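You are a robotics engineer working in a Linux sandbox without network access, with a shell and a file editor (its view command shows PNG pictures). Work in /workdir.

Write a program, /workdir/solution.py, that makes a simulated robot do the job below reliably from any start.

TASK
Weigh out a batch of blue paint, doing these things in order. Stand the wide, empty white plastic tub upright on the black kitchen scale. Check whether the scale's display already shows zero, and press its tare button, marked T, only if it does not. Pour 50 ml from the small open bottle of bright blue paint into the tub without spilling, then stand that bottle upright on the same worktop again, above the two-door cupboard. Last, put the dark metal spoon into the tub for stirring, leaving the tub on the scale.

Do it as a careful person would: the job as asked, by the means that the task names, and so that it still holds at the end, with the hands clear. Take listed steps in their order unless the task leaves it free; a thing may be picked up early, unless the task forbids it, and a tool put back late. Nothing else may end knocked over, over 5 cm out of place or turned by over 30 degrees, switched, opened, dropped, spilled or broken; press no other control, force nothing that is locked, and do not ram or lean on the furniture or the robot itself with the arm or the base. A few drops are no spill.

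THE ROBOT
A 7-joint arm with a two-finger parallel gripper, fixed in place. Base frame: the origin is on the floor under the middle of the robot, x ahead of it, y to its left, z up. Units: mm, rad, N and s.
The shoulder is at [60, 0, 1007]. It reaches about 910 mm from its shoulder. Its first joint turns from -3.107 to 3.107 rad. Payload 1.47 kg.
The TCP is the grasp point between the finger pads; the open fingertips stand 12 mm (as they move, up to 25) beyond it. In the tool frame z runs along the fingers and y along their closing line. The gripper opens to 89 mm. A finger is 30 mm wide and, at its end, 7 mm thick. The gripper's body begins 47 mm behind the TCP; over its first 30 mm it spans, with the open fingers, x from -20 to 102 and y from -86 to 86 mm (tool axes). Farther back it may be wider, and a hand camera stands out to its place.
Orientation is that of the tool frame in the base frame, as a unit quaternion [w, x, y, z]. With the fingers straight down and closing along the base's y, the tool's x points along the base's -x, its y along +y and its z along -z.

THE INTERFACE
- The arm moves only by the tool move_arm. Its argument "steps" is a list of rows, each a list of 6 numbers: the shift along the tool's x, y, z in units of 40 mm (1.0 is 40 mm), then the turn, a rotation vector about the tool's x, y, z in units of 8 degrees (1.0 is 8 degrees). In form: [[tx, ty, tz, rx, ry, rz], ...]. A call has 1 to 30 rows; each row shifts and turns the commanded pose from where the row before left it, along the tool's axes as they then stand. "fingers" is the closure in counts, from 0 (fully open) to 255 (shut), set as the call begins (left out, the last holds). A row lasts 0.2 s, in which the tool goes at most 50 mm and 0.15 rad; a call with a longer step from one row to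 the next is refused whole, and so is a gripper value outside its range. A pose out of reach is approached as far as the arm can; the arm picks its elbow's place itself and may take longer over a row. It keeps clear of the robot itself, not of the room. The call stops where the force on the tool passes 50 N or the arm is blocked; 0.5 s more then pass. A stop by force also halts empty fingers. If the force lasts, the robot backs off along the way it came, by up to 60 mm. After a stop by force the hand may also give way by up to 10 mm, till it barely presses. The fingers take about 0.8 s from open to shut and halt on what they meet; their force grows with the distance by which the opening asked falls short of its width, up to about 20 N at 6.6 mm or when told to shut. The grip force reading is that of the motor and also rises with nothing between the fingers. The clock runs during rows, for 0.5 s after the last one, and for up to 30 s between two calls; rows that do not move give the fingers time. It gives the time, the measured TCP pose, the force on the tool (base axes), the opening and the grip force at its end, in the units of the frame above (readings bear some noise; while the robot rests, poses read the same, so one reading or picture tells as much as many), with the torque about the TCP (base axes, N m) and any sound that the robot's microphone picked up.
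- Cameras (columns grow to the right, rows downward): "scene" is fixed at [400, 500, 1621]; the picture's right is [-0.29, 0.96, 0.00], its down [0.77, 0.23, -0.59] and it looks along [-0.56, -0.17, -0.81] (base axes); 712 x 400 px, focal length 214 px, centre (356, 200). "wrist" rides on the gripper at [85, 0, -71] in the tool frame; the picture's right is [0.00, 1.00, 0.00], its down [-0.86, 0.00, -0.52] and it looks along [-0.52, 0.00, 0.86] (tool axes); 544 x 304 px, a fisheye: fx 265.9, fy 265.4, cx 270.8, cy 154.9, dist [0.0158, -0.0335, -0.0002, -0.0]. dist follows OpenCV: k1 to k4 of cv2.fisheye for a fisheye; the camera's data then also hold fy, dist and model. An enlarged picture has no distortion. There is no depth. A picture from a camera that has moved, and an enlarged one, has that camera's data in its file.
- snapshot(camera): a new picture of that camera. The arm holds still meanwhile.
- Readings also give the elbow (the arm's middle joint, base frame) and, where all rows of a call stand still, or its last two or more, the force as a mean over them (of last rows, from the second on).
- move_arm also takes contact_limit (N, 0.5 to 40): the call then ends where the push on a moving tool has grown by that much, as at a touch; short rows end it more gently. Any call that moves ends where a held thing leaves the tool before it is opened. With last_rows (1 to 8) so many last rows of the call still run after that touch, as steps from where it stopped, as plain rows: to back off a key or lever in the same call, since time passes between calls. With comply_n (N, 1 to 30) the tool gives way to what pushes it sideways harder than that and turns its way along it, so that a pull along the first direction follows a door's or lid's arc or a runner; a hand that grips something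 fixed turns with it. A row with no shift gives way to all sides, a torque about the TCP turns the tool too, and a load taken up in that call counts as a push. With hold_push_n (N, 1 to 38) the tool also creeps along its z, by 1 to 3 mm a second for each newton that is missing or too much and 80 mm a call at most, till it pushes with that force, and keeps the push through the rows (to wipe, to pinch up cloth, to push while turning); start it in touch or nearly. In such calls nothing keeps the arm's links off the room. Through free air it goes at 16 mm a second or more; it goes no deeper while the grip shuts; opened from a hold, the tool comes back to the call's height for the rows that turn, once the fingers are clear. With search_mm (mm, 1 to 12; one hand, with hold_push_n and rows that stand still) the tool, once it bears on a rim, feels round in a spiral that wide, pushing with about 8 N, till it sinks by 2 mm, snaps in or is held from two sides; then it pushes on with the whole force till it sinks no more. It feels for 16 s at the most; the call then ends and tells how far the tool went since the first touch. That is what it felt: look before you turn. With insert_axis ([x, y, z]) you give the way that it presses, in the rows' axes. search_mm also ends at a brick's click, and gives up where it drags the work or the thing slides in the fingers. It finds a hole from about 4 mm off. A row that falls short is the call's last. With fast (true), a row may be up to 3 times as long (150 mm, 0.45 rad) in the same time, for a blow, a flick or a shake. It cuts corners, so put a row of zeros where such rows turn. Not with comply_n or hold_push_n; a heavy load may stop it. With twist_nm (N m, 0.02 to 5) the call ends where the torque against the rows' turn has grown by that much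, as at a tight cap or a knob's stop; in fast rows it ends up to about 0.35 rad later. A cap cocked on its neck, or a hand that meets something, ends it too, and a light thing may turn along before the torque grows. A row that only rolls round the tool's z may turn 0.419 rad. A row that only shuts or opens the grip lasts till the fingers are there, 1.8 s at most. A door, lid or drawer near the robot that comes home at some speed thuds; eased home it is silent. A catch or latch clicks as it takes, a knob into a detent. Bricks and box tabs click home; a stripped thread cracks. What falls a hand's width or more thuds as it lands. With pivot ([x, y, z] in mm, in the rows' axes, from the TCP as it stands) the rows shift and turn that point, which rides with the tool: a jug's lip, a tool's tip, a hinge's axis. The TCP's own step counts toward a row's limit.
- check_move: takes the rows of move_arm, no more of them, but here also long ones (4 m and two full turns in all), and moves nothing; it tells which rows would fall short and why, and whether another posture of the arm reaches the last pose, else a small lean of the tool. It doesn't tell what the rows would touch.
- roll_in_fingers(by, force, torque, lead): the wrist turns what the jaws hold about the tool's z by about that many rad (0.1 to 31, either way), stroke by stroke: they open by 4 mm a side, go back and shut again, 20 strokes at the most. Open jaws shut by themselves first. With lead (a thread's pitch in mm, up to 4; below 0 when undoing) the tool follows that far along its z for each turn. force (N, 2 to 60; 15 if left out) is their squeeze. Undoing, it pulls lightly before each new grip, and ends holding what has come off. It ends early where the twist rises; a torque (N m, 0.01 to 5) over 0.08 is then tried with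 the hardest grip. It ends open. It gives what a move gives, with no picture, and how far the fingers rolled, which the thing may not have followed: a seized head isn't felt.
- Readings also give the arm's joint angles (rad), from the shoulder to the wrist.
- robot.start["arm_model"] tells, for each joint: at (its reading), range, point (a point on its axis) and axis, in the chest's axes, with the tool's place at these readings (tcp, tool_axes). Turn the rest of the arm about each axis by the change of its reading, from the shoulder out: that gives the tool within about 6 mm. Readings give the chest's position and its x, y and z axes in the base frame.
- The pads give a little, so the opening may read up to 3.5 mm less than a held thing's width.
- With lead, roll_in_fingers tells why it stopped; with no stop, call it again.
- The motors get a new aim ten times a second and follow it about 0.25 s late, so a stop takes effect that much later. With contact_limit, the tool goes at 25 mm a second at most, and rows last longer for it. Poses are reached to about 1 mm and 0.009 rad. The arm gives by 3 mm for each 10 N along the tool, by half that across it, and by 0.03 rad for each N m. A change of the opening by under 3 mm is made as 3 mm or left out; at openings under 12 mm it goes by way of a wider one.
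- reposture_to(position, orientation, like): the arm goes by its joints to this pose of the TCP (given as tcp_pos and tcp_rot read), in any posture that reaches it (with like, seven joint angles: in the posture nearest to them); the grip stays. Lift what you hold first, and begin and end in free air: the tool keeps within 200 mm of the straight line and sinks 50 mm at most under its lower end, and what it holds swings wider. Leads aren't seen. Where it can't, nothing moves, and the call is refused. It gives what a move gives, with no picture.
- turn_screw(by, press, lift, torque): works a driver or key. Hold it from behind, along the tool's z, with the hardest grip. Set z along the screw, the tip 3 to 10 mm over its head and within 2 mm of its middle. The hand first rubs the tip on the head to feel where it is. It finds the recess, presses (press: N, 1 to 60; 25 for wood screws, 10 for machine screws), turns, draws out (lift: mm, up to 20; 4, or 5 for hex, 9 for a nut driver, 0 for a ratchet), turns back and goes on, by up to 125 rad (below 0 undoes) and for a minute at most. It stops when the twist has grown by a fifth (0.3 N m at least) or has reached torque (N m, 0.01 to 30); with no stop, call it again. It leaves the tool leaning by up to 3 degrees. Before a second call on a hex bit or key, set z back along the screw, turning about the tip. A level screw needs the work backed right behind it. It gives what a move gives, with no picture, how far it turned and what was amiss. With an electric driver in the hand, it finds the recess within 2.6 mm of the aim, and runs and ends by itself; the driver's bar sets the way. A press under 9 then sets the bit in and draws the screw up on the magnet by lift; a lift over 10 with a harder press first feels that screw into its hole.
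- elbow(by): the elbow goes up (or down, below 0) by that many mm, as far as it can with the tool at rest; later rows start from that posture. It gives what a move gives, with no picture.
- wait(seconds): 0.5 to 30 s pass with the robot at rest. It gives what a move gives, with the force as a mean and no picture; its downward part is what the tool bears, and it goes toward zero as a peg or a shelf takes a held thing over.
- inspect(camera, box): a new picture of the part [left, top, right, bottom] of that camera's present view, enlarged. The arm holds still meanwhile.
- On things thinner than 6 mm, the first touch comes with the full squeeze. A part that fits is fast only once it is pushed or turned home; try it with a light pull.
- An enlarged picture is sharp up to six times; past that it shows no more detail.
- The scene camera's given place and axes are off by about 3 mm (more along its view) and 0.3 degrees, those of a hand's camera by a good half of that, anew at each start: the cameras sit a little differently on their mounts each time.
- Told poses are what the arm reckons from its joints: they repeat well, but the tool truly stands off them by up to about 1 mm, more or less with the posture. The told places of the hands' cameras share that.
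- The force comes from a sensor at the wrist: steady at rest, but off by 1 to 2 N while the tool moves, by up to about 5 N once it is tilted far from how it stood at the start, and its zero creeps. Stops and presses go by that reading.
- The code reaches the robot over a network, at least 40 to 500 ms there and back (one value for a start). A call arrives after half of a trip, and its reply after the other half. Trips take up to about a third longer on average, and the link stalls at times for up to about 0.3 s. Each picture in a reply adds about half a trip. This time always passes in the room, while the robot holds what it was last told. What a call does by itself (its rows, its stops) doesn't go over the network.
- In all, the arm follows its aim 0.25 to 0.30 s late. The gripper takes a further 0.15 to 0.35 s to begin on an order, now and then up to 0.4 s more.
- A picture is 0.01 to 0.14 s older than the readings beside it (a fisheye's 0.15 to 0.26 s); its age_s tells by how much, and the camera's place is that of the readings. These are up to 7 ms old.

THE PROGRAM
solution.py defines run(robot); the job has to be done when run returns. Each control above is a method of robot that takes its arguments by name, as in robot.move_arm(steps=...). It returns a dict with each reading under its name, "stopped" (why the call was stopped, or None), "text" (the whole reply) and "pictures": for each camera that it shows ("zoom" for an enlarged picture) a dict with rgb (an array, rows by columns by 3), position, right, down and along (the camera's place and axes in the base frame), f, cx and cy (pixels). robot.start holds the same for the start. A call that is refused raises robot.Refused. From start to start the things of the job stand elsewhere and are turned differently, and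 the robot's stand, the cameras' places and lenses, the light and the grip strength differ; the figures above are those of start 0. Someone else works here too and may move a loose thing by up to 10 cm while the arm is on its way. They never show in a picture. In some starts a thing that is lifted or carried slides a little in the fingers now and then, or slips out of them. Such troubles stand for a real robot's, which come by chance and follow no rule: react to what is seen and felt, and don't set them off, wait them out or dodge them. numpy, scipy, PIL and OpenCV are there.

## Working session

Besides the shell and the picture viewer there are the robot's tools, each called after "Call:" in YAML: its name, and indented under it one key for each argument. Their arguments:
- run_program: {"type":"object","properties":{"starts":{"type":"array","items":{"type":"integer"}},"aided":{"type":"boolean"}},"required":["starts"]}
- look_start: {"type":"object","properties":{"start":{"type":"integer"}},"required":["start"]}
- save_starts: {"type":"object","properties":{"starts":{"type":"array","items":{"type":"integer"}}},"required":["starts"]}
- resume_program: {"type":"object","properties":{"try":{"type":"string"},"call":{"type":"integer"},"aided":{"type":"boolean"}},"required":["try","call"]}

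Start 0 reads:
time: 0.0
tcp_pos: [39.8, 317.8, 1269.6]
tcp_rot: [0.0, 0.001, 1.0, -0.001]
force: [0.0, 0.0, 0.0]
torque: [0.0, 0.0, 0.0]
opening: 88.8
finger_force: 0.1
joint angles: [1.62, -0.297, 0.01, 1.435, 0.003, 2.005, -1.508]
elbow: [61.2, -36.2, 1303.0]
chest position: [-0.1, -0.1, 1006.9]
chest axes: [[1.0, -0.0002, 0.0], [0.0002, 1.0, 0.0], [0.0, 0.0, 1.0]]
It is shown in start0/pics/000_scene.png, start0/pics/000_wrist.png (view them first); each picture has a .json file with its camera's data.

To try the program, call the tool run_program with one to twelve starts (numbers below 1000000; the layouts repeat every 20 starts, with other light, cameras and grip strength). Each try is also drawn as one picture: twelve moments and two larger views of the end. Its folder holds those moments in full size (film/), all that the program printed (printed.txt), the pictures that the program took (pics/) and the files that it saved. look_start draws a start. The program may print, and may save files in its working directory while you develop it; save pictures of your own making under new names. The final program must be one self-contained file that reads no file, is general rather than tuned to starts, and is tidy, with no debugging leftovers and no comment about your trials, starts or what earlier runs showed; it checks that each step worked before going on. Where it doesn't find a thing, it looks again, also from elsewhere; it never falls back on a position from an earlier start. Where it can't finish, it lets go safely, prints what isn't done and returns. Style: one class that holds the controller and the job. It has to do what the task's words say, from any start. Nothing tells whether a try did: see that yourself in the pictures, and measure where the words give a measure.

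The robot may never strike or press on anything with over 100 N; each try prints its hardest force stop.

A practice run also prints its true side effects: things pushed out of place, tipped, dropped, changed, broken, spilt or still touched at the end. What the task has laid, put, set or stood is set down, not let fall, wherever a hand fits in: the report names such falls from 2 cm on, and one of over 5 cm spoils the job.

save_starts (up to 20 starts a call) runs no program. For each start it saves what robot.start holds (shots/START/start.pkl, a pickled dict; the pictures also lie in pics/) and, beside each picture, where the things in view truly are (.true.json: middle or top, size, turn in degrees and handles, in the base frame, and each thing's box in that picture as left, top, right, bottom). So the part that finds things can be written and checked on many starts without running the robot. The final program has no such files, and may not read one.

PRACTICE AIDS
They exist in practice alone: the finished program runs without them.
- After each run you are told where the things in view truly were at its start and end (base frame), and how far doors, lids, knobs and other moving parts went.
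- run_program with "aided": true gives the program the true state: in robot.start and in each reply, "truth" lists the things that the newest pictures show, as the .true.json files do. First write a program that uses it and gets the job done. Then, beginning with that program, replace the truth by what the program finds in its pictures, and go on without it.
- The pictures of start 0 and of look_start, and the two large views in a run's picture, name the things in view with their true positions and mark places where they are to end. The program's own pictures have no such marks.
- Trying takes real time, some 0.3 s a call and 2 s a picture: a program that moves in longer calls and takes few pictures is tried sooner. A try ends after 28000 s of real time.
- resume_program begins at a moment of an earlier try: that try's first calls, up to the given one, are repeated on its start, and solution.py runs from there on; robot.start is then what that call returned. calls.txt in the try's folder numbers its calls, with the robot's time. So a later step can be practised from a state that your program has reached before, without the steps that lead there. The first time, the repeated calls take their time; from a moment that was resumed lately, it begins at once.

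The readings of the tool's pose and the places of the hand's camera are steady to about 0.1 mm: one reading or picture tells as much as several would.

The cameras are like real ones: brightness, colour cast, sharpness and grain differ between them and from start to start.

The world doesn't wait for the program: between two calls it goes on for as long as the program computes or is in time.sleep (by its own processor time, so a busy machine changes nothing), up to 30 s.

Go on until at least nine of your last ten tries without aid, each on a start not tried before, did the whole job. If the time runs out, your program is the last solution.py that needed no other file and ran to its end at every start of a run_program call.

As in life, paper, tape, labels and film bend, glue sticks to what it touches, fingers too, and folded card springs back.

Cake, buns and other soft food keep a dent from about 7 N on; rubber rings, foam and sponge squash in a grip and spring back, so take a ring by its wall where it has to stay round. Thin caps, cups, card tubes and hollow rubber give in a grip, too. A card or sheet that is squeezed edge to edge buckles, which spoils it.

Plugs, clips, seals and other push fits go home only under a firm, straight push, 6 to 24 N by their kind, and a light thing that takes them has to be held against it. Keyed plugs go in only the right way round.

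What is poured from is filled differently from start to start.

```bash
cd /workdir; ls -laR . | head -50; cat start0/pics/*.json; nproc; free -g; python3 -c "import cv2, scipy, numpy, sys; print(cv2.__version__, scipy.__version__, numpy.__version__, sys.version)"
```

```text
.:
total 16
drwxr-xr-x  4 agent agent 4096 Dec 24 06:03 .
drwxr-xr-x 22 root  root  4096 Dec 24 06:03 ..
drwxr-xr-x  2 agent agent 4096 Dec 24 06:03 pics
drwxr-xr-x  3 agent agent 4096 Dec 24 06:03 start0

./pics:
total 8
drwxr-xr-x 2 agent agent 4096 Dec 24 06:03 .
drwxr-xr-x 4 agent agent 4096 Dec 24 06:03 ..

./start0:
total 12
drwxr-xr-x 3 agent agent 4096 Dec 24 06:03 .
drwxr-xr-x 4 agent agent 4096 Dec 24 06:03 ..
drwxr-xr-x 2 agent agent 4096 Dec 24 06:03 pics

./start0/pics:
total 744
drwxr-xr-x 2 agent agent   4096 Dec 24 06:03 .
drwxr-xr-x 3 agent agent   4096 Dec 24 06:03 ..
-rw-r--r-- 1 agent agent    196 Jan  1  1970 000_scene.json
-rw-r--r-- 1 agent agent 502132 Jan  1  1970 000_scene.png
-rw-r--r-- 1 agent agent    270 Jan  1  1970 000_wrist.json
-rw-r--r-- 1 agent agent 238232 Jan  1  1970 000_wrist.png
{"position": [400.0, 500.0, 1621.0], "right": [-0.2864, 0.9581, 0.0], "down": [0.7749, 0.2316, -0.5881], "along": [-0.5634, -0.1684, -0.8088], "f": 214.5, "cx": 356.0, "cy": 200.0, "age_s": 0.068}{"position": [-44.9, 318.8, 1340.6], "right": [0.0011, 1.0, -0.0003], "down": [0.8568, -0.0008, 0.5157], "along": [0.5157, -0.0008, -0.8568], "f": 265.9, "cx": 270.8, "cy": 154.9, "fy": 265.4, "dist": [0.0158, -0.0335, -0.0002, -0.0], "model": "fisheye", "age_s": 0.202}2
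               total        used        free      shared  buff/cache   available
Mem:               3           0           3           0           0           3
Swap:              0           0           0
4.12.0 1.16.1 2.3.5 3.13.15 (main, Aug  5 2026, 12:25:43) [GCC 15.3.0]
```

View /workdir/start0/pics/000_scene.png

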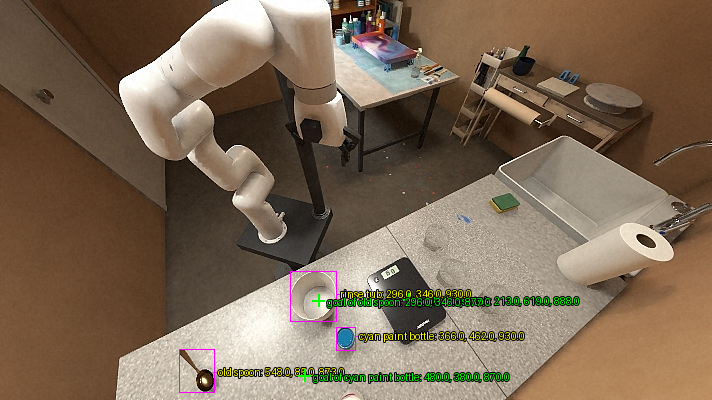

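View /workdir/start0/pics/000_wrist.png

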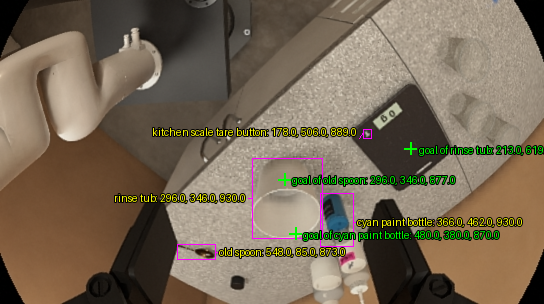

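Call:
save_starts:
  starts: [0,1,2,3,4,5,6,7,8,9,10,11,12,13,14,15,16,17,18,19]

```text
shots/0: start.pkl, pics/000_scene.true.json, pics/000_wrist.true.json
shots/1: start.pkl, pics/000_scene.true.json, pics/000_wrist.true.json
shots/2: start.pkl, pics/000_scene.true.json, pics/000_wrist.true.json
shots/3: start.pkl, pics/000_scene.true.json, pics/000_wrist.true.json
shots/4: start.pkl, pics/000_scene.true.json, pics/000_wrist.true.json
shots/5: start.pkl, pics/000_scene.true.json, pics/000_wrist.true.json
shots/6: start.pkl, pics/000_scene.true.json, pics/000_wrist.true.json
shots/7: start.pkl, pics/000_scene.true.json, pics/000_wrist.true.json
start 8: the simulator could not run this start; take another
shots/9: start.pkl, pics/000_scene.true.json, pics/000_wrist.true.json
shots/10: start.pkl, pics/000_scene.true.json, pics/000_wrist.true.json
shots/11: start.pkl, pics/000_scene.true.json, pics/000_wrist.true.json
shots/12: start.pkl, pics/000_scene.true.json, pics/000_wrist.true.json
shots/13: start.pkl, pics/000_scene.true.json, pics/000_wrist.true.json
shots/14: start.pkl, pics/000_scene.true.json, pics/000_wrist.true.json
shots/15: start.pkl, pics/000_scene.true.json, pics/000_wrist.true.json
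shots/16: start.pkl, pics/000_scene.true.json, pics/000_wrist.true.json
shots/17: start.pkl, pics/000_scene.true.json, pics/000_wrist.true.json
shots/18: start.pkl, pics/000_scene.true.json, pics/000_wrist.true.json
shots/19: start.pkl, pics/000_scene.true.json, pics/000_wrist.true.json
```

Call:
look_start:
  start: 1

```text
time: 0.0
tcp_pos: [52.4, 388.3, 1240.8]
tcp_rot: [0.0, 0.0, 1.0, 0.001]
force: [0.0, 0.0, 0.0]
torque: [0.0, 0.0, 0.0]
opening: 88.7
finger_force: 0.0
joint angles: [1.588, -0.134, 0.002, 1.381, 0.0, 1.895, -1.552]
elbow: [59.8, 13.1, 1304.0]
chest position: [0.0, -0.0, 1007.0]
chest axes: [[1.0, -0.0002, 0.0], [0.0002, 1.0, 0.0], [0.0, 0.0, 1.0]]
pictures: runs/002_start1/pics/000_scene.png, runs/002_start1/pics/000_wrist.png
```

```bash
cd /workdir; ls -R shots/0 runs; cat shots/0/pics/*.true.json; python3 -c "
import pickle
d=pickle.load(open('shots/0/start.pkl','rb'))
for k,v in d.items():
    if k=='pictures':
        for c,p in v.items(): print(c,{a:(b if a!='rgb' else b.shape) for a,b in p.items()})
    else: print(k,v)
"
```

```text
runs:
002_start1

runs/002_start1:
pics

runs/002_start1/pics:
000_scene.json
000_scene.png
000_wrist.json
000_wrist.png

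shots/0:
pics
start.pkl

shots/0/pics:
000_scene.json
000_scene.png
000_scene.true.json
000_wrist.json
000_wrist.png
000_wrist.true.json
{"time_s": 0.0, "things": [{"name": "rinse tub", "centre": [296.0, 346.0, 930.0], "size": [126.0, 123.0, 120.0], "yaw": -66.0, "tilt": 0, "foot_top_z": [870.0, 990.0], "box": [290, 271, 336, 321]}, {"name": "kitchen scale pan", "top": [213.0, 619.0, 888.0], "size": [146.0, 140.0], "yaw": -45.0}, {"name": "kitchen scale tare button", "centre": [178.0, 506.0, 889.0], "handles": [[178.0, 506.0, 891.0]], "moves": "slides", "axis": [0.0, 0.0, -1.0], "now": -0.0, "shut_open": [0.0, 2.0]}, {"name": "cyan paint bottle", "centre": [366.0, 462.0, 930.0], "size": [49.0, 49.0, 120.0], "yaw": -11.0, "tilt": 0, "foot_top_z": [870.0, 990.0], "box": [336, 327, 355, 350]}, {"name": "paint cupboard worktop", "top": [480.0, 380.0, 870.0], "size": [892.0, 560.0], "yaw": -45.0}, {"name": "old spoon", "centre": [548.0, 85.0, 873.0], "size": [155.0, 39.0, 11.0], "yaw": -106.0, "tilt": 4, "foot_top_z": [861.0, 884.0], "box": [179, 349, 214, 392]}]}{"time_s": 0.0, "things": [{"name": "rinse tub", "centre": [296.0, 346.0, 930.0], "size": [126.0, 123.0, 120.0], "yaw": -66.0, "tilt": 0, "foot_top_z": [870.0, 990.0], "box": [252, 158, 322, 238]}, {"name": "kitchen scale pan", "top": [213.0, 619.0, 888.0], "size": [146.0, 140.0], "yaw": -45.0}, {"name": "kitchen scale tare button", "centre": [178.0, 506.0, 889.0], "handles": [[178.0, 506.0, 891.0]], "moves": "slides", "axis": [0.0, 0.0, -1.0], "now": -0.0, "shut_open": [0.0, 2.0], "box": [363, 129, 371, 138]}, {"name": "cyan paint bottle", "centre": [366.0, 462.0, 930.0], "size": [49.0, 49.0, 120.0], "yaw": -11.0, "tilt": 0, "foot_top_z": [870.0, 990.0], "box": [320, 193, 353, 246]}, {"name": "paint cupboard worktop",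 "top": [480.0, 380.0, 870.0], "size": [892.0, 560.0], "yaw": -45.0}, {"name": "old spoon", "centre": [548.0, 85.0, 873.0], "size": [155.0, 39.0, 11.0], "yaw": -106.0, "tilt": 4, "foot_top_z": [861.0, 884.0], "box": [177, 244, 215, 259]}]}stopped None
text time: 0.0
tcp_pos: [39.8, 317.8, 1269.6]
tcp_rot: [0.0, 0.001, 1.0, -0.001]
force: [0.0, 0.0, 0.0]
torque: [0.0, 0.0, 0.0]
opening: 88.8
finger_force: 0.1
joint angles: [1.62, -0.297, 0.01, 1.435, 0.003, 2.005, -1.508]
elbow: [61.2, -36.2, 1303.0]
chest position: [-0.1, -0.1, 1006.9]
chest axes: [[1.0, -0.0002, 0.0], [0.0002, 1.0, 0.0], [0.0, 0.0, 1.0]]
time 0.0
tcp_pos [39.8, 317.8, 1269.6]
tcp_rot [0.0, 0.001, 1.0, -0.001]
force [0.0, 0.0, 0.0]
torque [0.0, 0.0, 0.0]
opening 88.8
finger_force 0.1
joint angles [1.62, -0.297, 0.01, 1.435, 0.003, 2.005, -1.508]
elbow [61.2, -36.2, 1303.0]
chest position [-0.1, -0.1, 1006.9]
chest axes [[1.0, -0.0002, 0.0], [0.0002, 1.0, 0.0], [0.0, 0.0, 1.0]]
scene {'position': array([ 400.,  500., 1621.]), 'right': array([-0.2864,  0.9581,  0.    ]), 'down': array([ 0.7749,  0.2316, -0.5881]), 'along': array([-0.5634, -0.1684, -0.8088]), 'f': 214.5, 'cx': 356.0, 'cy': 200.0, 'age_s': 0.068, 'rgb': (400, 712, 3)}
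wrist {'position': array([ -44.9,  318.8, 1340.6]), 'right': array([ 1.1e-03,  1.0e+00, -3.0e-04]), 'down': array([ 8.568e-01, -8.000e-04,  5.157e-01]), 'along': array([ 5.157e-01, -8.000e-04, -8.568e-01]), 'f': 265.9, 'cx': 270.8, 'cy': 154.9, 'fy': 265.4, 'dist': array([ 0.0158, -0.0335, -0.0002, -0.    ]), 'model': 'fisheye', 'age_s': 0.202, 'rgb': (304, 544, 3)}
arm_model {'at': [1.61897, -0.29723, 0.01082, 1.43536, 0.00332, 2.00451, -1.50866], 'range': [[-3.05433, 3.05433], [-2.02458, 2.05949], [-3.05433, 3.05433], [-0.05236, 3.15905], [-3.05433, 3.05433], [-1.65806, 3.10669], [-3.05433, 3.05433]], 'point': [[60.0, 0.0, 0.0], [60.0, 0.0, 0.0], [64.1, -85.7, 280.1], [61.1, -35.6, 295.5], [44.2, 242.3, 509.5], [44.2, 242.3, 509.5], [39.6, 318.1, 412.4]], 'axis': [[0.0, 0.0, 1.0], [-0.9988, -0.0482, 0.0], [0.0141, -0.2926, 0.9561], [-0.9983, -0.0585, -0.0032], [-0.0545, 0.9062, 0.4194], [-0.9982, -0.0599, -0.0002], [0.0003, -0.001, -1.0]], 'slides': [False, False, False, False, False, False, False], 'tcp': [39.7, 317.9, 262.6], 'tool_axes': [[-1.0, 0.0021, -0.0003], [0.0021, 1.0, -0.001], [0.0003, -0.001, -1.0]]}
```

View /workdir/runs/002_start1/pics/000_scene.png

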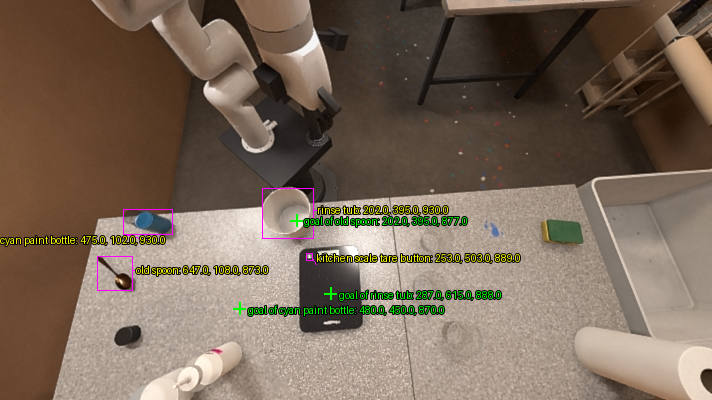

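View /workdir/runs/002_start1/pics/000_wrist.png

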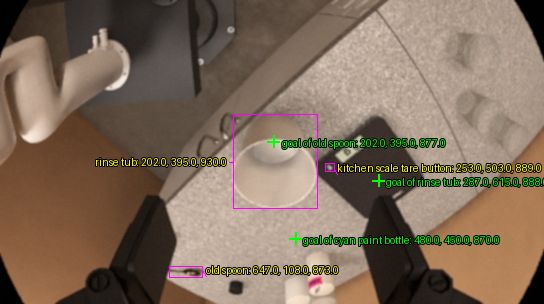

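```bash
cd /workdir; mkdir -p tools view; cat > tools/tab.py <<'E'
import json,pickle,glob,os,numpy as np,cv2
ss=sorted(int(os.path.basename(p)) for p in glob.glob('shots/*'))
for s in ss:
    if not os.path.exists(f'shots/{s}/start.pkl'): continue
    d=pickle.load(open(f'shots/{s}/start.pkl','rb'))
    sc=d['pictures']['scene']
    print('==',s,'tcp',d['tcp_pos'],'chest',d['chest position'],'cam',sc['position'],sc['along'],sc['f'],sc['rgb'].shape, d['pictures']['wrist']['f'],d['pictures']['wrist']['rgb'].shape)
    T={}
    for c in('scene','wrist'):
        for t in json.load(open(f'shots/{s}/pics/000_{c}.true.json'))['things']:
            T.setdefault(t['name'],t).setdefault('seen',[]).append(c if 'box' in t else '-')
    for n,t in T.items(): print('   ',n,t.get('centre',t.get('top')),t.get('size'),t.get('yaw'),t.get('tilt'),t.get('foot_top_z'),t['seen'])
E
python3 tools/tab.py
cat > tools/sheet.py <<'E'
import sys,cv2,numpy as np
out=sys.argv[1]; cols=int(sys.argv[2]); sc=float(sys.argv[3]); fs=sys.argv[4:]
ims=[]
for f in fs:
    im=cv2.imread(f); im=cv2.resize(im,None,fx=sc,fy=sc,interpolation=cv2.INTER_AREA if sc<1 else cv2.INTER_CUBIC)
    cv2.putText(im,f[-40:],(5,14),0,0.45,(0,255,255),1); ims.append(im)
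h=max(i.shape[0] for i in ims); w=max(i.shape[1] for i in ims)
rows=(len(ims)+cols-1)//cols
S=np.zeros((rows*h,cols*w,3),np.uint8)
for k,i in enumerate(ims): S[k//cols*h:k//cols*h+i.shape[0],k%cols*w:k%cols*w+i.shape[1]]=i
cv2.imwrite(out,S)
E
python3 tools/sheet.py view/a.png 3 0.9 shots/{0,1,2,3,4,5,6,7,9}/pics/000_scene.png
python3 tools/sheet.py view/b.png 3 0.9 shots/1?/pics/000_scene.png
```

```text
== 0 tcp [39.8, 317.8, 1269.6] chest [-0.1, -0.1, 1006.9] cam [ 400.  500. 1621.] [-0.5634 -0.1684 -0.8088] 214.5 (400, 712, 3) 265.9 (304, 544, 3)
    rinse tub [296.0, 346.0, 930.0] [126.0, 123.0, 120.0] -66.0 0 [870.0, 990.0] ['scene', 'wrist']
    kitchen scale pan [213.0, 619.0, 888.0] [146.0, 140.0] -45.0 None None ['-', '-']
    kitchen scale tare button [178.0, 506.0, 889.0] None None None None ['-', 'wrist']
    cyan paint bottle [366.0, 462.0, 930.0] [49.0, 49.0, 120.0] -11.0 0 [870.0, 990.0] ['scene', 'wrist']
    paint cupboard worktop [480.0, 380.0, 870.0] [892.0, 560.0] -45.0 None None ['-', '-']
    old spoon [548.0, 85.0, 873.0] [155.0, 39.0, 11.0] -106.0 4 [861.0, 884.0] ['scene', 'wrist']
== 1 tcp [52.4, 388.3, 1240.8] chest [0.0, -0.0, 1007.0] cam [ 220.  650. 1621.] [-0.2377 -0.2041 -0.9497] 252.6 (400, 712, 3) 265.9 (304, 544, 3)
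    rinse tub [202.0, 395.0, 930.0] [126.0, 123.0, 120.0] 38.0 0 [870.0, 990.0] ['scene', 'wrist']
    kitchen scale pan [287.0, 615.0, 888.0] [146.0, 140.0] -45.0 None None ['-', '-']
    kitchen scale tare button [253.0, 503.0, 889.0] None None None None ['scene', 'wrist']
    cyan paint bottle [475.0, 102.0, 930.0] [49.0, 49.0, 120.0] 103.0 0 [870.0, 990.0] ['scene', '-']
    paint cupboard worktop [480.0, 450.0, 870.0] [892.0, 560.0] -45.0 None None ['-', '-']
    old spoon [647.0, 108.0, 873.0] [155.0, 39.0, 11.0] -83.0 4 [861.0, 884.0] ['scene', 'wrist']
== 2 tcp [319.0, 353.6, 1200.8] chest [-0.1, -0.2, 1007.0] cam [ 400.  650. 1621.] [-0.544  -0.2386 -0.8044] 243.4 (400, 712, 3) 265.9 (304, 544, 3)
    rinse tub [194.0, 416.0, 930.0] [126.0, 123.0, 120.0] 46.0 0 [870.0, 990.0] ['scene', 'wrist']
    kitchen scale pan [260.0, 643.0, 888.0] [146.0, 140.0] -45.0 None None ['-', '-']
    kitchen scale tare button [225.0, 530.0, 889.0] None None None None ['scene', 'wrist']
    cyan paint bottle [404.0, 566.0, 930.0] [49.0, 49.0, 120.0] -94.0 0 [870.0, 990.0] ['scene', 'wrist']
    paint cupboard worktop [480.0, 450.0, 870.0] [892.0, 560.0] -45.0 None None ['-', '-']
    old spoon [437.0, 194.0, 873.0] [155.0, 39.0, 11.0] 44.0 4 [861.0, 884.0] ['scene', 'wrist']
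    white squeeze bottle [544.0, 545.0, 955.0] [65.0, 65.0, 169.0] -45.0 0 [870.0, 1039.0] ['-', 'wrist']
    white bottle cap [671.0, 503.0, 1015.0] [44.0, 44.0, 16.0] -45.0 0 [1007.0, 1023.0] ['-', 'wrist']
    kitchen scale [247.0, 630.0, 879.0] [170.0, 220.0, 18.0] -45.0 0 [870.0, 888.0] ['scene', 'wrist']
== 3 tcp [299.1, 113.7, 1292.6] chest [0.0, 0.1, 1006.9] cam [  50.1  500.  1620.9] [ 0.6423 -0.068  -0.7634] 214.5 (400, 712, 3) 265.9 (304, 544, 3)
    rinse tub [362.0, 402.0, 930.0] [126.0, 123.0, 120.0] 159.0 0 [870.0, 990.0] ['scene', 'wrist']
    kitchen scale pan [251.0, 580.0, 888.0] [146.0, 140.0] -45.0 None None ['-', '-']
    kitchen scale tare button [216.0, 468.0, 889.0] None None None None ['-', 'wrist']
    cyan paint bottle [255.0, 240.0, 930.0] [49.0, 49.0, 120.0] 57.0 0 [870.0, 990.0] ['scene', 'wrist']
    old spoon [517.0, 242.0, 873.0] [155.0, 39.0, 11.0] -160.0 4 [861.0, 884.0] ['scene', 'wrist']
== 4 tcp [147.9, 284.4, 1259.6] chest [-0.1, -0.0, 1006.8] cam [ 220.  500. 1621.] [ 0.2539 -0.2331 -0.9387] 274.1 (400, 712, 3) 265.9 (304, 544, 3)
    rinse tub [513.0, 181.0, 930.0] [126.0, 123.0, 120.0] 116.0 0 [870.0, 990.0] ['scene', 'wrist']
    kitchen scale pan [405.0, 356.0, 888.0] [146.0, 140.0] -45.0 None None ['-', '-']
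    kitchen scale tare button [370.0, 244.0, 889.0] None None None None ['scene', 'wrist']
    cyan paint bottle [689.0, 66.0, 930.0] [49.0, 49.0, 120.0] 34.0 0 [870.0, 990.0] ['scene', 'wrist']
    paint cupboard worktop [445.0, 344.0, 870.0] [892.0, 560.0] -45.0 None None ['-', '-']
    old spoon [548.0, -70.0, 873.0] [155.0, 39.0, 11.0] -68.0 4 [861.0, 884.0] ['scene', 'wrist']
== 5 tcp [350.9, 273.0, 1200.8] chest [-0.0, -0.1, 1007.0] cam [ 220.  650. 1461.] [ 0.0264 -0.7146 -0.699 ] 214.5 (400, 712, 3) 265.9 (304, 544, 3)
    rinse tub [442.0, 350.0, 930.0] [126.0, 123.0, 120.0] -141.0 0 [870.0, 990.0] ['scene', 'wrist']
    kitchen scale pan [316.0, 515.0, 888.0] [146.0, 140.0] -45.0 None None ['-', '-']
    kitchen scale tare button [282.0, 403.0, 889.0] None None None None ['scene', 'wrist']
    cyan paint bottle [574.0, 264.0, 930.0] [49.0, 49.0, 120.0] -32.0 0 [870.0, 990.0] ['scene', 'wrist']
    paint cupboard worktop [445.0, 415.0, 870.0] [892.0, 560.0] -45.0 None None ['-', '-']
    old spoon [690.0, 132.0, 873.0] [155.0, 39.0, 11.0] 25.0 4 [861.0, 884.0] ['scene', 'wrist']
    white nozzle cap [600.0, 418.0, 1053.0] [41.0, 41.0, 51.0] -45.0 0 [1027.0, 1078.0] ['scene', 'wrist']
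    white squeeze bottle [600.0, 418.0, 955.0] [65.0, 65.0, 169.0] -45.0 0 [870.0, 1039.0] ['scene', 'wrist']
    kitchen scale [303.0, 503.0, 879.0] [170.0, 220.0, 18.0] -45.0 0 [870.0, 888.0] ['scene', 'wrist']
    white bottle cap [728.0, 375.0, 1015.0] [44.0, 44.0, 16.0] -45.0 0 [1007.0, 1023.0] ['scene', 'wrist']
    cyan bottle cap [672.0, 247.0, 885.0] [45.0, 45.0, 30.0] 45.0 0 [870.0, 900.0] ['scene', 'wrist']
== 6 tcp [392.0, 254.3, 1201.1] chest [-0.0, -0.1, 1007.1] cam [ 400.  500. 1621.] [-0.0966  0.0784 -0.9922] 217.3 (400, 712, 3) 265.9 (304, 544, 3)
    rinse tub [309.0, 517.0, 930.0] [126.0, 123.0, 120.0] 13.0 0 [870.0, 990.0] ['scene', 'wrist']
    kitchen scale pan [173.0, 659.0, 888.0] [146.0, 140.0] -45.0 None None ['-', '-']
    kitchen scale tare button [138.0, 547.0, 889.0] None None None None ['-', 'wrist']
    cyan paint bottle [257.0, 313.0, 930.0] [49.0, 49.0, 120.0] -67.0 0 [870.0, 990.0] ['scene', 'wrist']
    paint cupboard worktop [445.0, 415.0, 870.0] [892.0, 560.0] -45.0 None None ['-', '-']
    old spoon [541.0, 191.0, 873.0] [155.0, 39.0, 11.0] -24.0 4 [861.0, 884.0] ['scene', 'wrist']
    white nozzle tip [457.0, 561.0, 1077.0] [10.0, 9.0, 11.0] -45.0 0 [1072.0, 1083.0] ['-', 'wrist']
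    white nozzle cap [457.0, 561.0, 1053.0] [41.0, 41.0, 51.0] -45.0 0 [1027.0, 1078.0] ['scene', 'wrist']
    white bottle cap [584.0, 519.0, 1015.0] [44.0, 44.0, 16.0] -45.0 0 [1007.0, 1023.0] ['scene', 'wrist']
    white squeeze bottle [457.0, 561.0, 955.0] [65.0, 65.0, 169.0] -45.0 0 [870.0, 1039.0] ['scene', 'wrist']
    cyan bottle cap [672.0, 247.0, 885.0] [45.0, 45.0, 30.0] 45.0 0 [870.0, 900.0] ['scene', 'wrist']
    white paint bottle [584.0, 519.0, 945.0] [86.0, 86.0, 150.0] -45.0 0 [870.0, 1020.0] ['scene', 'wrist']
== 7 tcp [367.8, -135.1, 1268.5] chest [0.1, -0.2, 1007.0] cam [ 400.  650. 1621.] [-0.3756 -0.5294 -0.7607] 257.2 (400, 712, 3) 265.9 (304, 544, 3)
    rinse tub [450.0, -115.0, 930.0] [126.0, 123.0, 120.0] -102.0 0 [870.0, 990.0] ['scene', 'wrist']
    kitchen scale pan [538.0, 66.0, 888.0] [146.0, 140.0] -90.0 None None ['-', '-']
    kitchen scale tare button [434.0, 11.0, 889.0] None None None None ['-', 'wrist']
    cyan paint bottle [425.0, -387.0, 930.0] [49.0, 49.0, 120.0] 4.0 0 [870.0, 990.0] ['scene', 'wrist']
    paint cupboard worktop [558.0, -21.0, 870.0] [892.0, 560.0] -90.0 None None ['-', '-']
    old spoon [291.0, -318.0, 873.0] [155.0, 39.0, 11.0] -92.0 4 [861.0, 884.0] ['scene', 'wrist']
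    white nozzle cap [670.0, -204.0, 1053.0] [41.0, 41.0, 51.0] -90.0 0 [1027.0, 1078.0] ['scene', 'wrist']
    white squeeze bottle [670.0, -204.0, 955.0] [65.0, 65.0, 169.0] -90.0 0 [870.0, 1039.0] ['scene', 'wrist']
== 9 tcp [-60.3, 387.1, 1200.8] chest [-0.1, 0.1, 1007.0] cam [ 220.  500. 1621.] [ 0.0441  0.156  -0.9868] 214.5 (400, 712, 3) 265.9 (304, 544, 3)
    rinse tub [257.0, 369.0, 930.0] [126.0, 123.0, 120.0] -123.0 0 [870.0, 990.0] ['scene', 'wrist']
    kitchen scale pan [217.0, 571.0, 888.0] [146.0, 140.0] -45.0 None None ['-', '-']
    kitchen scale tare button [182.0, 458.0, 889.0] None None None None ['-', 'wrist']
    cyan paint bottle [363.0, 504.0, 930.0] [49.0, 49.0, 120.0] -54.0 0 [870.0, 990.0] ['scene', 'wrist']
    paint cupboard worktop [445.0, 486.0, 870.0] [892.0, 560.0] -45.0 None None ['-', '-']
    old spoon [495.0, 246.0, 873.0] [155.0, 39.0, 11.0] -117.0 4 [861.0, 884.0] ['scene', 'wrist']
    kitchen scale [204.0, 558.0, 879.0] [170.0, 220.0, 18.0] -45.0 0 [870.0, 888.0] ['scene', 'wrist']
== 10 tcp [262.0, 290.9, 1234.4] chest [0.0, 0.0, 1007.0] cam [  50.  650. 1621.] [ 0.266  -0.2669 -0.9263] 264.8 (400, 712, 3) 265.9 (304, 544, 3)
    rinse tub [316.0, 450.0, 930.0] [126.0, 123.0, 120.0] -40.0 0 [870.0, 990.0] ['scene', 'wrist']
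    kitchen scale pan [215.0, 687.0, 888.0] [146.0, 140.0] -45.0 None None ['-', '-']
    kitchen scale tare button [180.0, 575.0, 889.0] None None None None ['scene', 'wrist']
    cyan paint bottle [498.0, 221.0, 930.0] [49.0, 49.0, 120.0] -159.0 0 [870.0, 990.0] ['scene', 'wrist']
    paint cupboard worktop [480.0, 450.0, 870.0] [892.0, 560.0] -45.0 None None ['-', '-']
    old spoon [192.0, 358.0, 873.0] [155.0, 39.0, 11.0] -38.0 4 [861.0, 884.0] ['scene', 'wrist']
    white nozzle tip [499.0, 590.0, 1077.0] [10.0, 9.0, 11.0] -45.0 0 [1072.0, 1083.0] ['-', 'wrist']
    white nozzle cap [499.0, 590.0, 1053.0] [41.0, 41.0, 51.0] -45.0 0 [1027.0, 1078.0] ['scene', 'wrist']
== 11 tcp [150.6, 282.3, 1287.2] chest [-0.1, 0.0, 1007.0] cam [  50.  650. 1621.] [ 0.061  -0.4501 -0.8909] 242.3 (400, 712, 3) 265.9 (304, 544, 3)
    rinse tub [337.0, 517.0, 930.0] [126.0, 123.0, 120.0] 10.0 0 [870.0, 990.0] ['scene', 'wrist']
    kitchen scale pan [220.0, 682.0, 888.0] [146.0, 140.0] -45.0 None None ['-', '-']
    kitchen scale tare button [185.0, 570.0, 889.0] None None None None ['scene', 'wrist']
    cyan paint bottle [409.0, 372.0, 930.0] [49.0, 49.0, 120.0] 153.0 0 [870.0, 990.0] ['scene', 'wrist']
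    paint cupboard worktop [445.0, 486.0, 870.0] [892.0, 560.0] -45.0 None None ['-', '-']
    old spoon [509.0, 263.0, 873.0] [155.0, 39.0, 11.0] -87.0 4 [861.0, 884.0] ['scene', 'wrist']
== 12 tcp [198.4, -337.4, 1239.1] chest [-0.0, -0.0, 1007.0] cam [ 400. -500. 1461.] [-0.1891  0.441  -0.8773] 230.0 (400, 712, 3) 265.9 (304, 544, 3)
    rinse tub [412.0, -203.0, 930.0] [126.0, 123.0, 120.0] -122.0 0 [870.0, 990.0] ['scene', 'wrist']
    kitchen scale pan [538.0, 17.0, 888.0] [146.0, 140.0] -90.0 None None ['-', '-']
    kitchen scale tare button [434.0, -38.0, 889.0] None None None None ['-', 'wrist']
    cyan paint bottle [665.0, -178.0, 930.0] [49.0, 49.0, 120.0] 17.0 0 [870.0, 990.0] ['scene', 'wrist']
    paint cupboard worktop [558.0, -21.0, 870.0] [892.0, 560.0] -90.0 None None ['-', '-']
    old spoon [397.0, -409.0, 872.0] [155.0, 39.0, 11.0] -118.0 5 [861.0, 884.0] ['scene', 'wrist']
== 13 tcp [98.4, 379.6, 1201.8] chest [-0.1, -0.2, 1006.9] cam [ 400.  650. 1621.] [-0.5107 -0.1867 -0.8392] 214.5 (400, 712, 3) 265.9 (304, 544, 3)
    rinse tub [381.0, 500.0, 930.0] [126.0, 123.0, 120.0] -82.0 0 [870.0, 990.0] ['scene', 'wrist']
    kitchen scale pan [245.0, 658.0, 888.0] [146.0, 140.0] -45.0 None None ['-', '-']
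    kitchen scale tare button [210.0, 545.0, 889.0] None None None None ['-', 'wrist']
    cyan paint bottle [555.0, 419.0, 930.0] [49.0, 49.0, 120.0] -60.0 0 [870.0, 990.0] ['scene', 'wrist']
    paint cupboard worktop [480.0, 450.0, 870.0] [892.0, 560.0] -45.0 None None ['-', '-']
    old spoon [350.0, 269.0, 873.0] [155.0, 39.0, 11.0] 54.0 4 [861.0, 884.0] ['scene', 'wrist']
    kitchen scale [232.0, 645.0, 879.0] [170.0, 220.0, 18.0] -45.0 0 [870.0, 888.0] ['scene', 'wrist']
== 14 tcp [116.7, 373.7, 1201.0] chest [0.1, -0.0, 1007.0] cam [ 400.  650. 1621.] [-0.2786 -0.3697 -0.8864] 328.5 (400, 712, 3) 265.9 (304, 544, 3)
    rinse tub [296.0, 351.0, 930.0] [126.0, 123.0, 120.0] 44.0 0 [870.0, 990.0] ['scene', 'wrist']
    kitchen scale pan [276.0, 626.0, 888.0] [146.0, 140.0] -45.0 None None ['-', '-']
    kitchen scale tare button [242.0, 513.0, 889.0] None None None None ['scene', 'wrist']
    cyan paint bottle [433.0, 327.0, 930.0] [49.0, 49.0, 120.0] 154.0 0 [870.0, 990.0] ['scene', 'wrist']
    paint cupboard worktop [480.0, 450.0, 870.0] [892.0, 560.0] -45.0 None None ['-', '-']
    old spoon [588.0, 360.0, 873.0] [155.0, 39.0, 11.0] 77.0 4 [861.0, 884.0] ['scene', 'wrist']
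    kitchen scale [264.0, 613.0, 879.0] [170.0, 220.0, 18.0] -45.0 0 [870.0, 888.0] ['scene', 'wrist']
== 15 tcp [303.3, 102.7, 1289.3] chest [-0.0, 0.1, 1007.1] cam [ 400.  500. 1621.] [-0.2735 -0.3618 -0.8912] 272.1 (400, 712, 3) 265.9 (304, 544, 3)
    rinse tub [307.0, 393.0, 930.0] [126.0, 123.0, 120.0] 124.0 0 [870.0, 990.0] ['scene', 'wrist']
    kitchen scale pan [194.0, 638.0, 888.0] [146.0, 140.0] -45.0 None None ['-', '-']
    kitchen scale tare button [159.0, 525.0, 889.0] None None None None ['scene', 'wrist']
    cyan paint bottle [364.0, 575.0, 930.0] [49.0, 49.0, 120.0] 90.0 0 [870.0, 990.0] ['scene', 'wrist']
    paint cupboard worktop [445.0, 415.0, 870.0] [892.0, 560.0] -45.0 None None ['-', '-']
    old spoon [473.0, 158.0, 873.0] [155.0, 39.0, 11.0] -130.0 4 [861.0, 884.0] ['scene', 'wrist']
== 16 tcp [127.7, 362.6, 1201.4] chest [0.0, 0.1, 1007.0] cam [ 400.  650. 1621.] [-0.5633 -0.3784 -0.7345] 233.5 (400, 712, 3) 265.9 (304, 544, 3)
    rinse tub [389.0, 178.0, 930.0] [126.0, 123.0, 120.0] 28.0 0 [870.0, 990.0] ['scene', 'wrist']
    kitchen scale pan [309.0, 522.0, 888.0] [146.0, 140.0] -45.0 None None ['-', '-']
    kitchen scale tare button [274.0, 410.0, 889.0] None None None None ['scene', 'wrist']
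    cyan paint bottle [642.0, 129.0, 930.0] [49.0, 49.0, 120.0] 10.0 0 [870.0, 990.0] ['scene', 'wrist']
    paint cupboard worktop [445.0, 415.0, 870.0] [892.0, 560.0] -45.0 None None ['-', '-']
    old spoon [487.0, 318.0, 873.0] [155.0, 39.0, 11.0] 132.0 4 [861.0, 884.0] ['scene', 'wrist']
    kitchen scale [296.0, 510.0, 879.0] [170.0, 220.0, 18.0] -45.0 0 [870.0, 888.0] ['scene', 'wrist']
== 17 tcp [260.4, 292.5, 1240.1] chest [0.1, -0.0, 1007.0] cam [ 220.  500. 1621.] [ 0.5833 -0.21   -0.7846] 214.5 (400, 712, 3) 265.9 (304, 544, 3)
    rinse tub [385.0, 399.0, 930.0] [126.0, 123.0, 120.0] 9.0 0 [870.0, 990.0] ['scene', 'wrist']
    kitchen scale pan [270.0, 562.0, 888.0] [146.0, 140.0] -45.0 None None ['-', '-']
    kitchen scale tare button [235.0, 450.0, 889.0] None None None None ['scene', 'wrist']
    cyan paint bottle [465.0, 125.0, 930.0] [49.0, 49.0, 120.0] 79.0 0 [870.0, 990.0] ['scene', 'wrist']
    old spoon [583.0, 214.0, 873.0] [155.0, 39.0, 11.0] 56.0 4 [861.0, 884.0] ['scene', 'wrist']
    white nozzle cap [554.0, 464.0, 1053.0] [41.0, 41.0, 51.0] -45.0 0 [1027.0, 1078.0] ['scene', 'wrist']
    kitchen scale [257.0, 549.0, 879.0] [170.0, 220.0, 18.0] -45.0 0 [870.0, 888.0] ['scene', 'wrist']
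== 18 tcp [389.8, -39.1, 1235.0] chest [0.1, -0.0, 1006.9] cam [  50.  500. 1621.] [-0.1413 -0.4646 -0.8742] 215.8 (400, 712, 3) 265.9 (304, 544, 3)
    rinse tub [443.0, 267.0, 930.0] [126.0, 123.0, 120.0] 53.0 0 [870.0, 990.0] ['scene', 'wrist']
    kitchen scale pan [363.0, 469.0, 888.0] [146.0, 140.0] -45.0 None None ['-', '-']
    kitchen scale tare button [328.0, 356.0, 889.0] None None None None ['scene', 'wrist']
    cyan paint bottle [523.0, 417.0, 930.0] [49.0, 49.0, 120.0] -103.0 0 [870.0, 990.0] ['scene', 'wrist']
    paint cupboard worktop [409.0, 450.0, 870.0] [892.0, 560.0] -45.0 None None ['-', '-']
    old spoon [526.0, 47.0, 873.0] [155.0, 39.0, 11.0] -175.0 4 [861.0, 884.0] ['scene', 'wrist']
== 19 tcp [340.5, 312.9, 1201.0] chest [-0.0, 0.0, 1006.9] cam [ 400.  500. 1621.] [ 0.2003 -0.1556 -0.9673] 229.2 (400, 712, 3) 265.9 (304, 544, 3)
    rinse tub [387.0, 395.0, 930.0] [126.0, 123.0, 120.0] -54.0 0 [870.0, 990.0] ['scene', 'wrist']
    kitchen scale pan [243.0, 518.0, 888.0] [146.0, 140.0] -45.0 None None ['-', '-']
    kitchen scale tare button [208.0, 406.0, 889.0] None None None None ['scene', 'wrist']
    cyan paint bottle [447.0, 276.0, 930.0] [49.0, 49.0, 120.0] 27.0 0 [870.0, 990.0] ['scene', 'wrist']
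    old spoon [571.0, 173.0, 873.0] [155.0, 39.0, 11.0] 46.0 4 [861.0, 884.0] ['scene', 'wrist']
    white nozzle tip [527.0, 421.0, 1077.0] [10.0, 9.0, 11.0] -45.0 0 [1072.0, 1083.0] ['-', 'wrist']
    white nozzle cap [527.0, 421.0, 1053.0] [41.0, 41.0, 51.0] -45.0 0 [1027.0, 1078.0] ['scene', 'wrist']
    white squeeze bottle [527.0, 421.0, 955.0] [65.0, 65.0, 169.0] -45.0 0 [870.0, 1039.0] ['scene', 'wrist']
    white bottle cap [654.0, 378.0, 1015.0] [44.0, 44.0, 16.0] -45.0 0 [1007.0, 1023.0] ['scene', 'wrist']
    kitchen scale [230.0, 506.0, 879.0] [170.0, 220.0, 18.0] -45.0 0 [870.0, 888.0] ['scene', 'wrist']
    white paint bottle [654.0, 378.0, 945.0] [86.0, 86.0, 150.0] -45.0 0 [870.0, 1020.0] ['scene', 'wrist']
```

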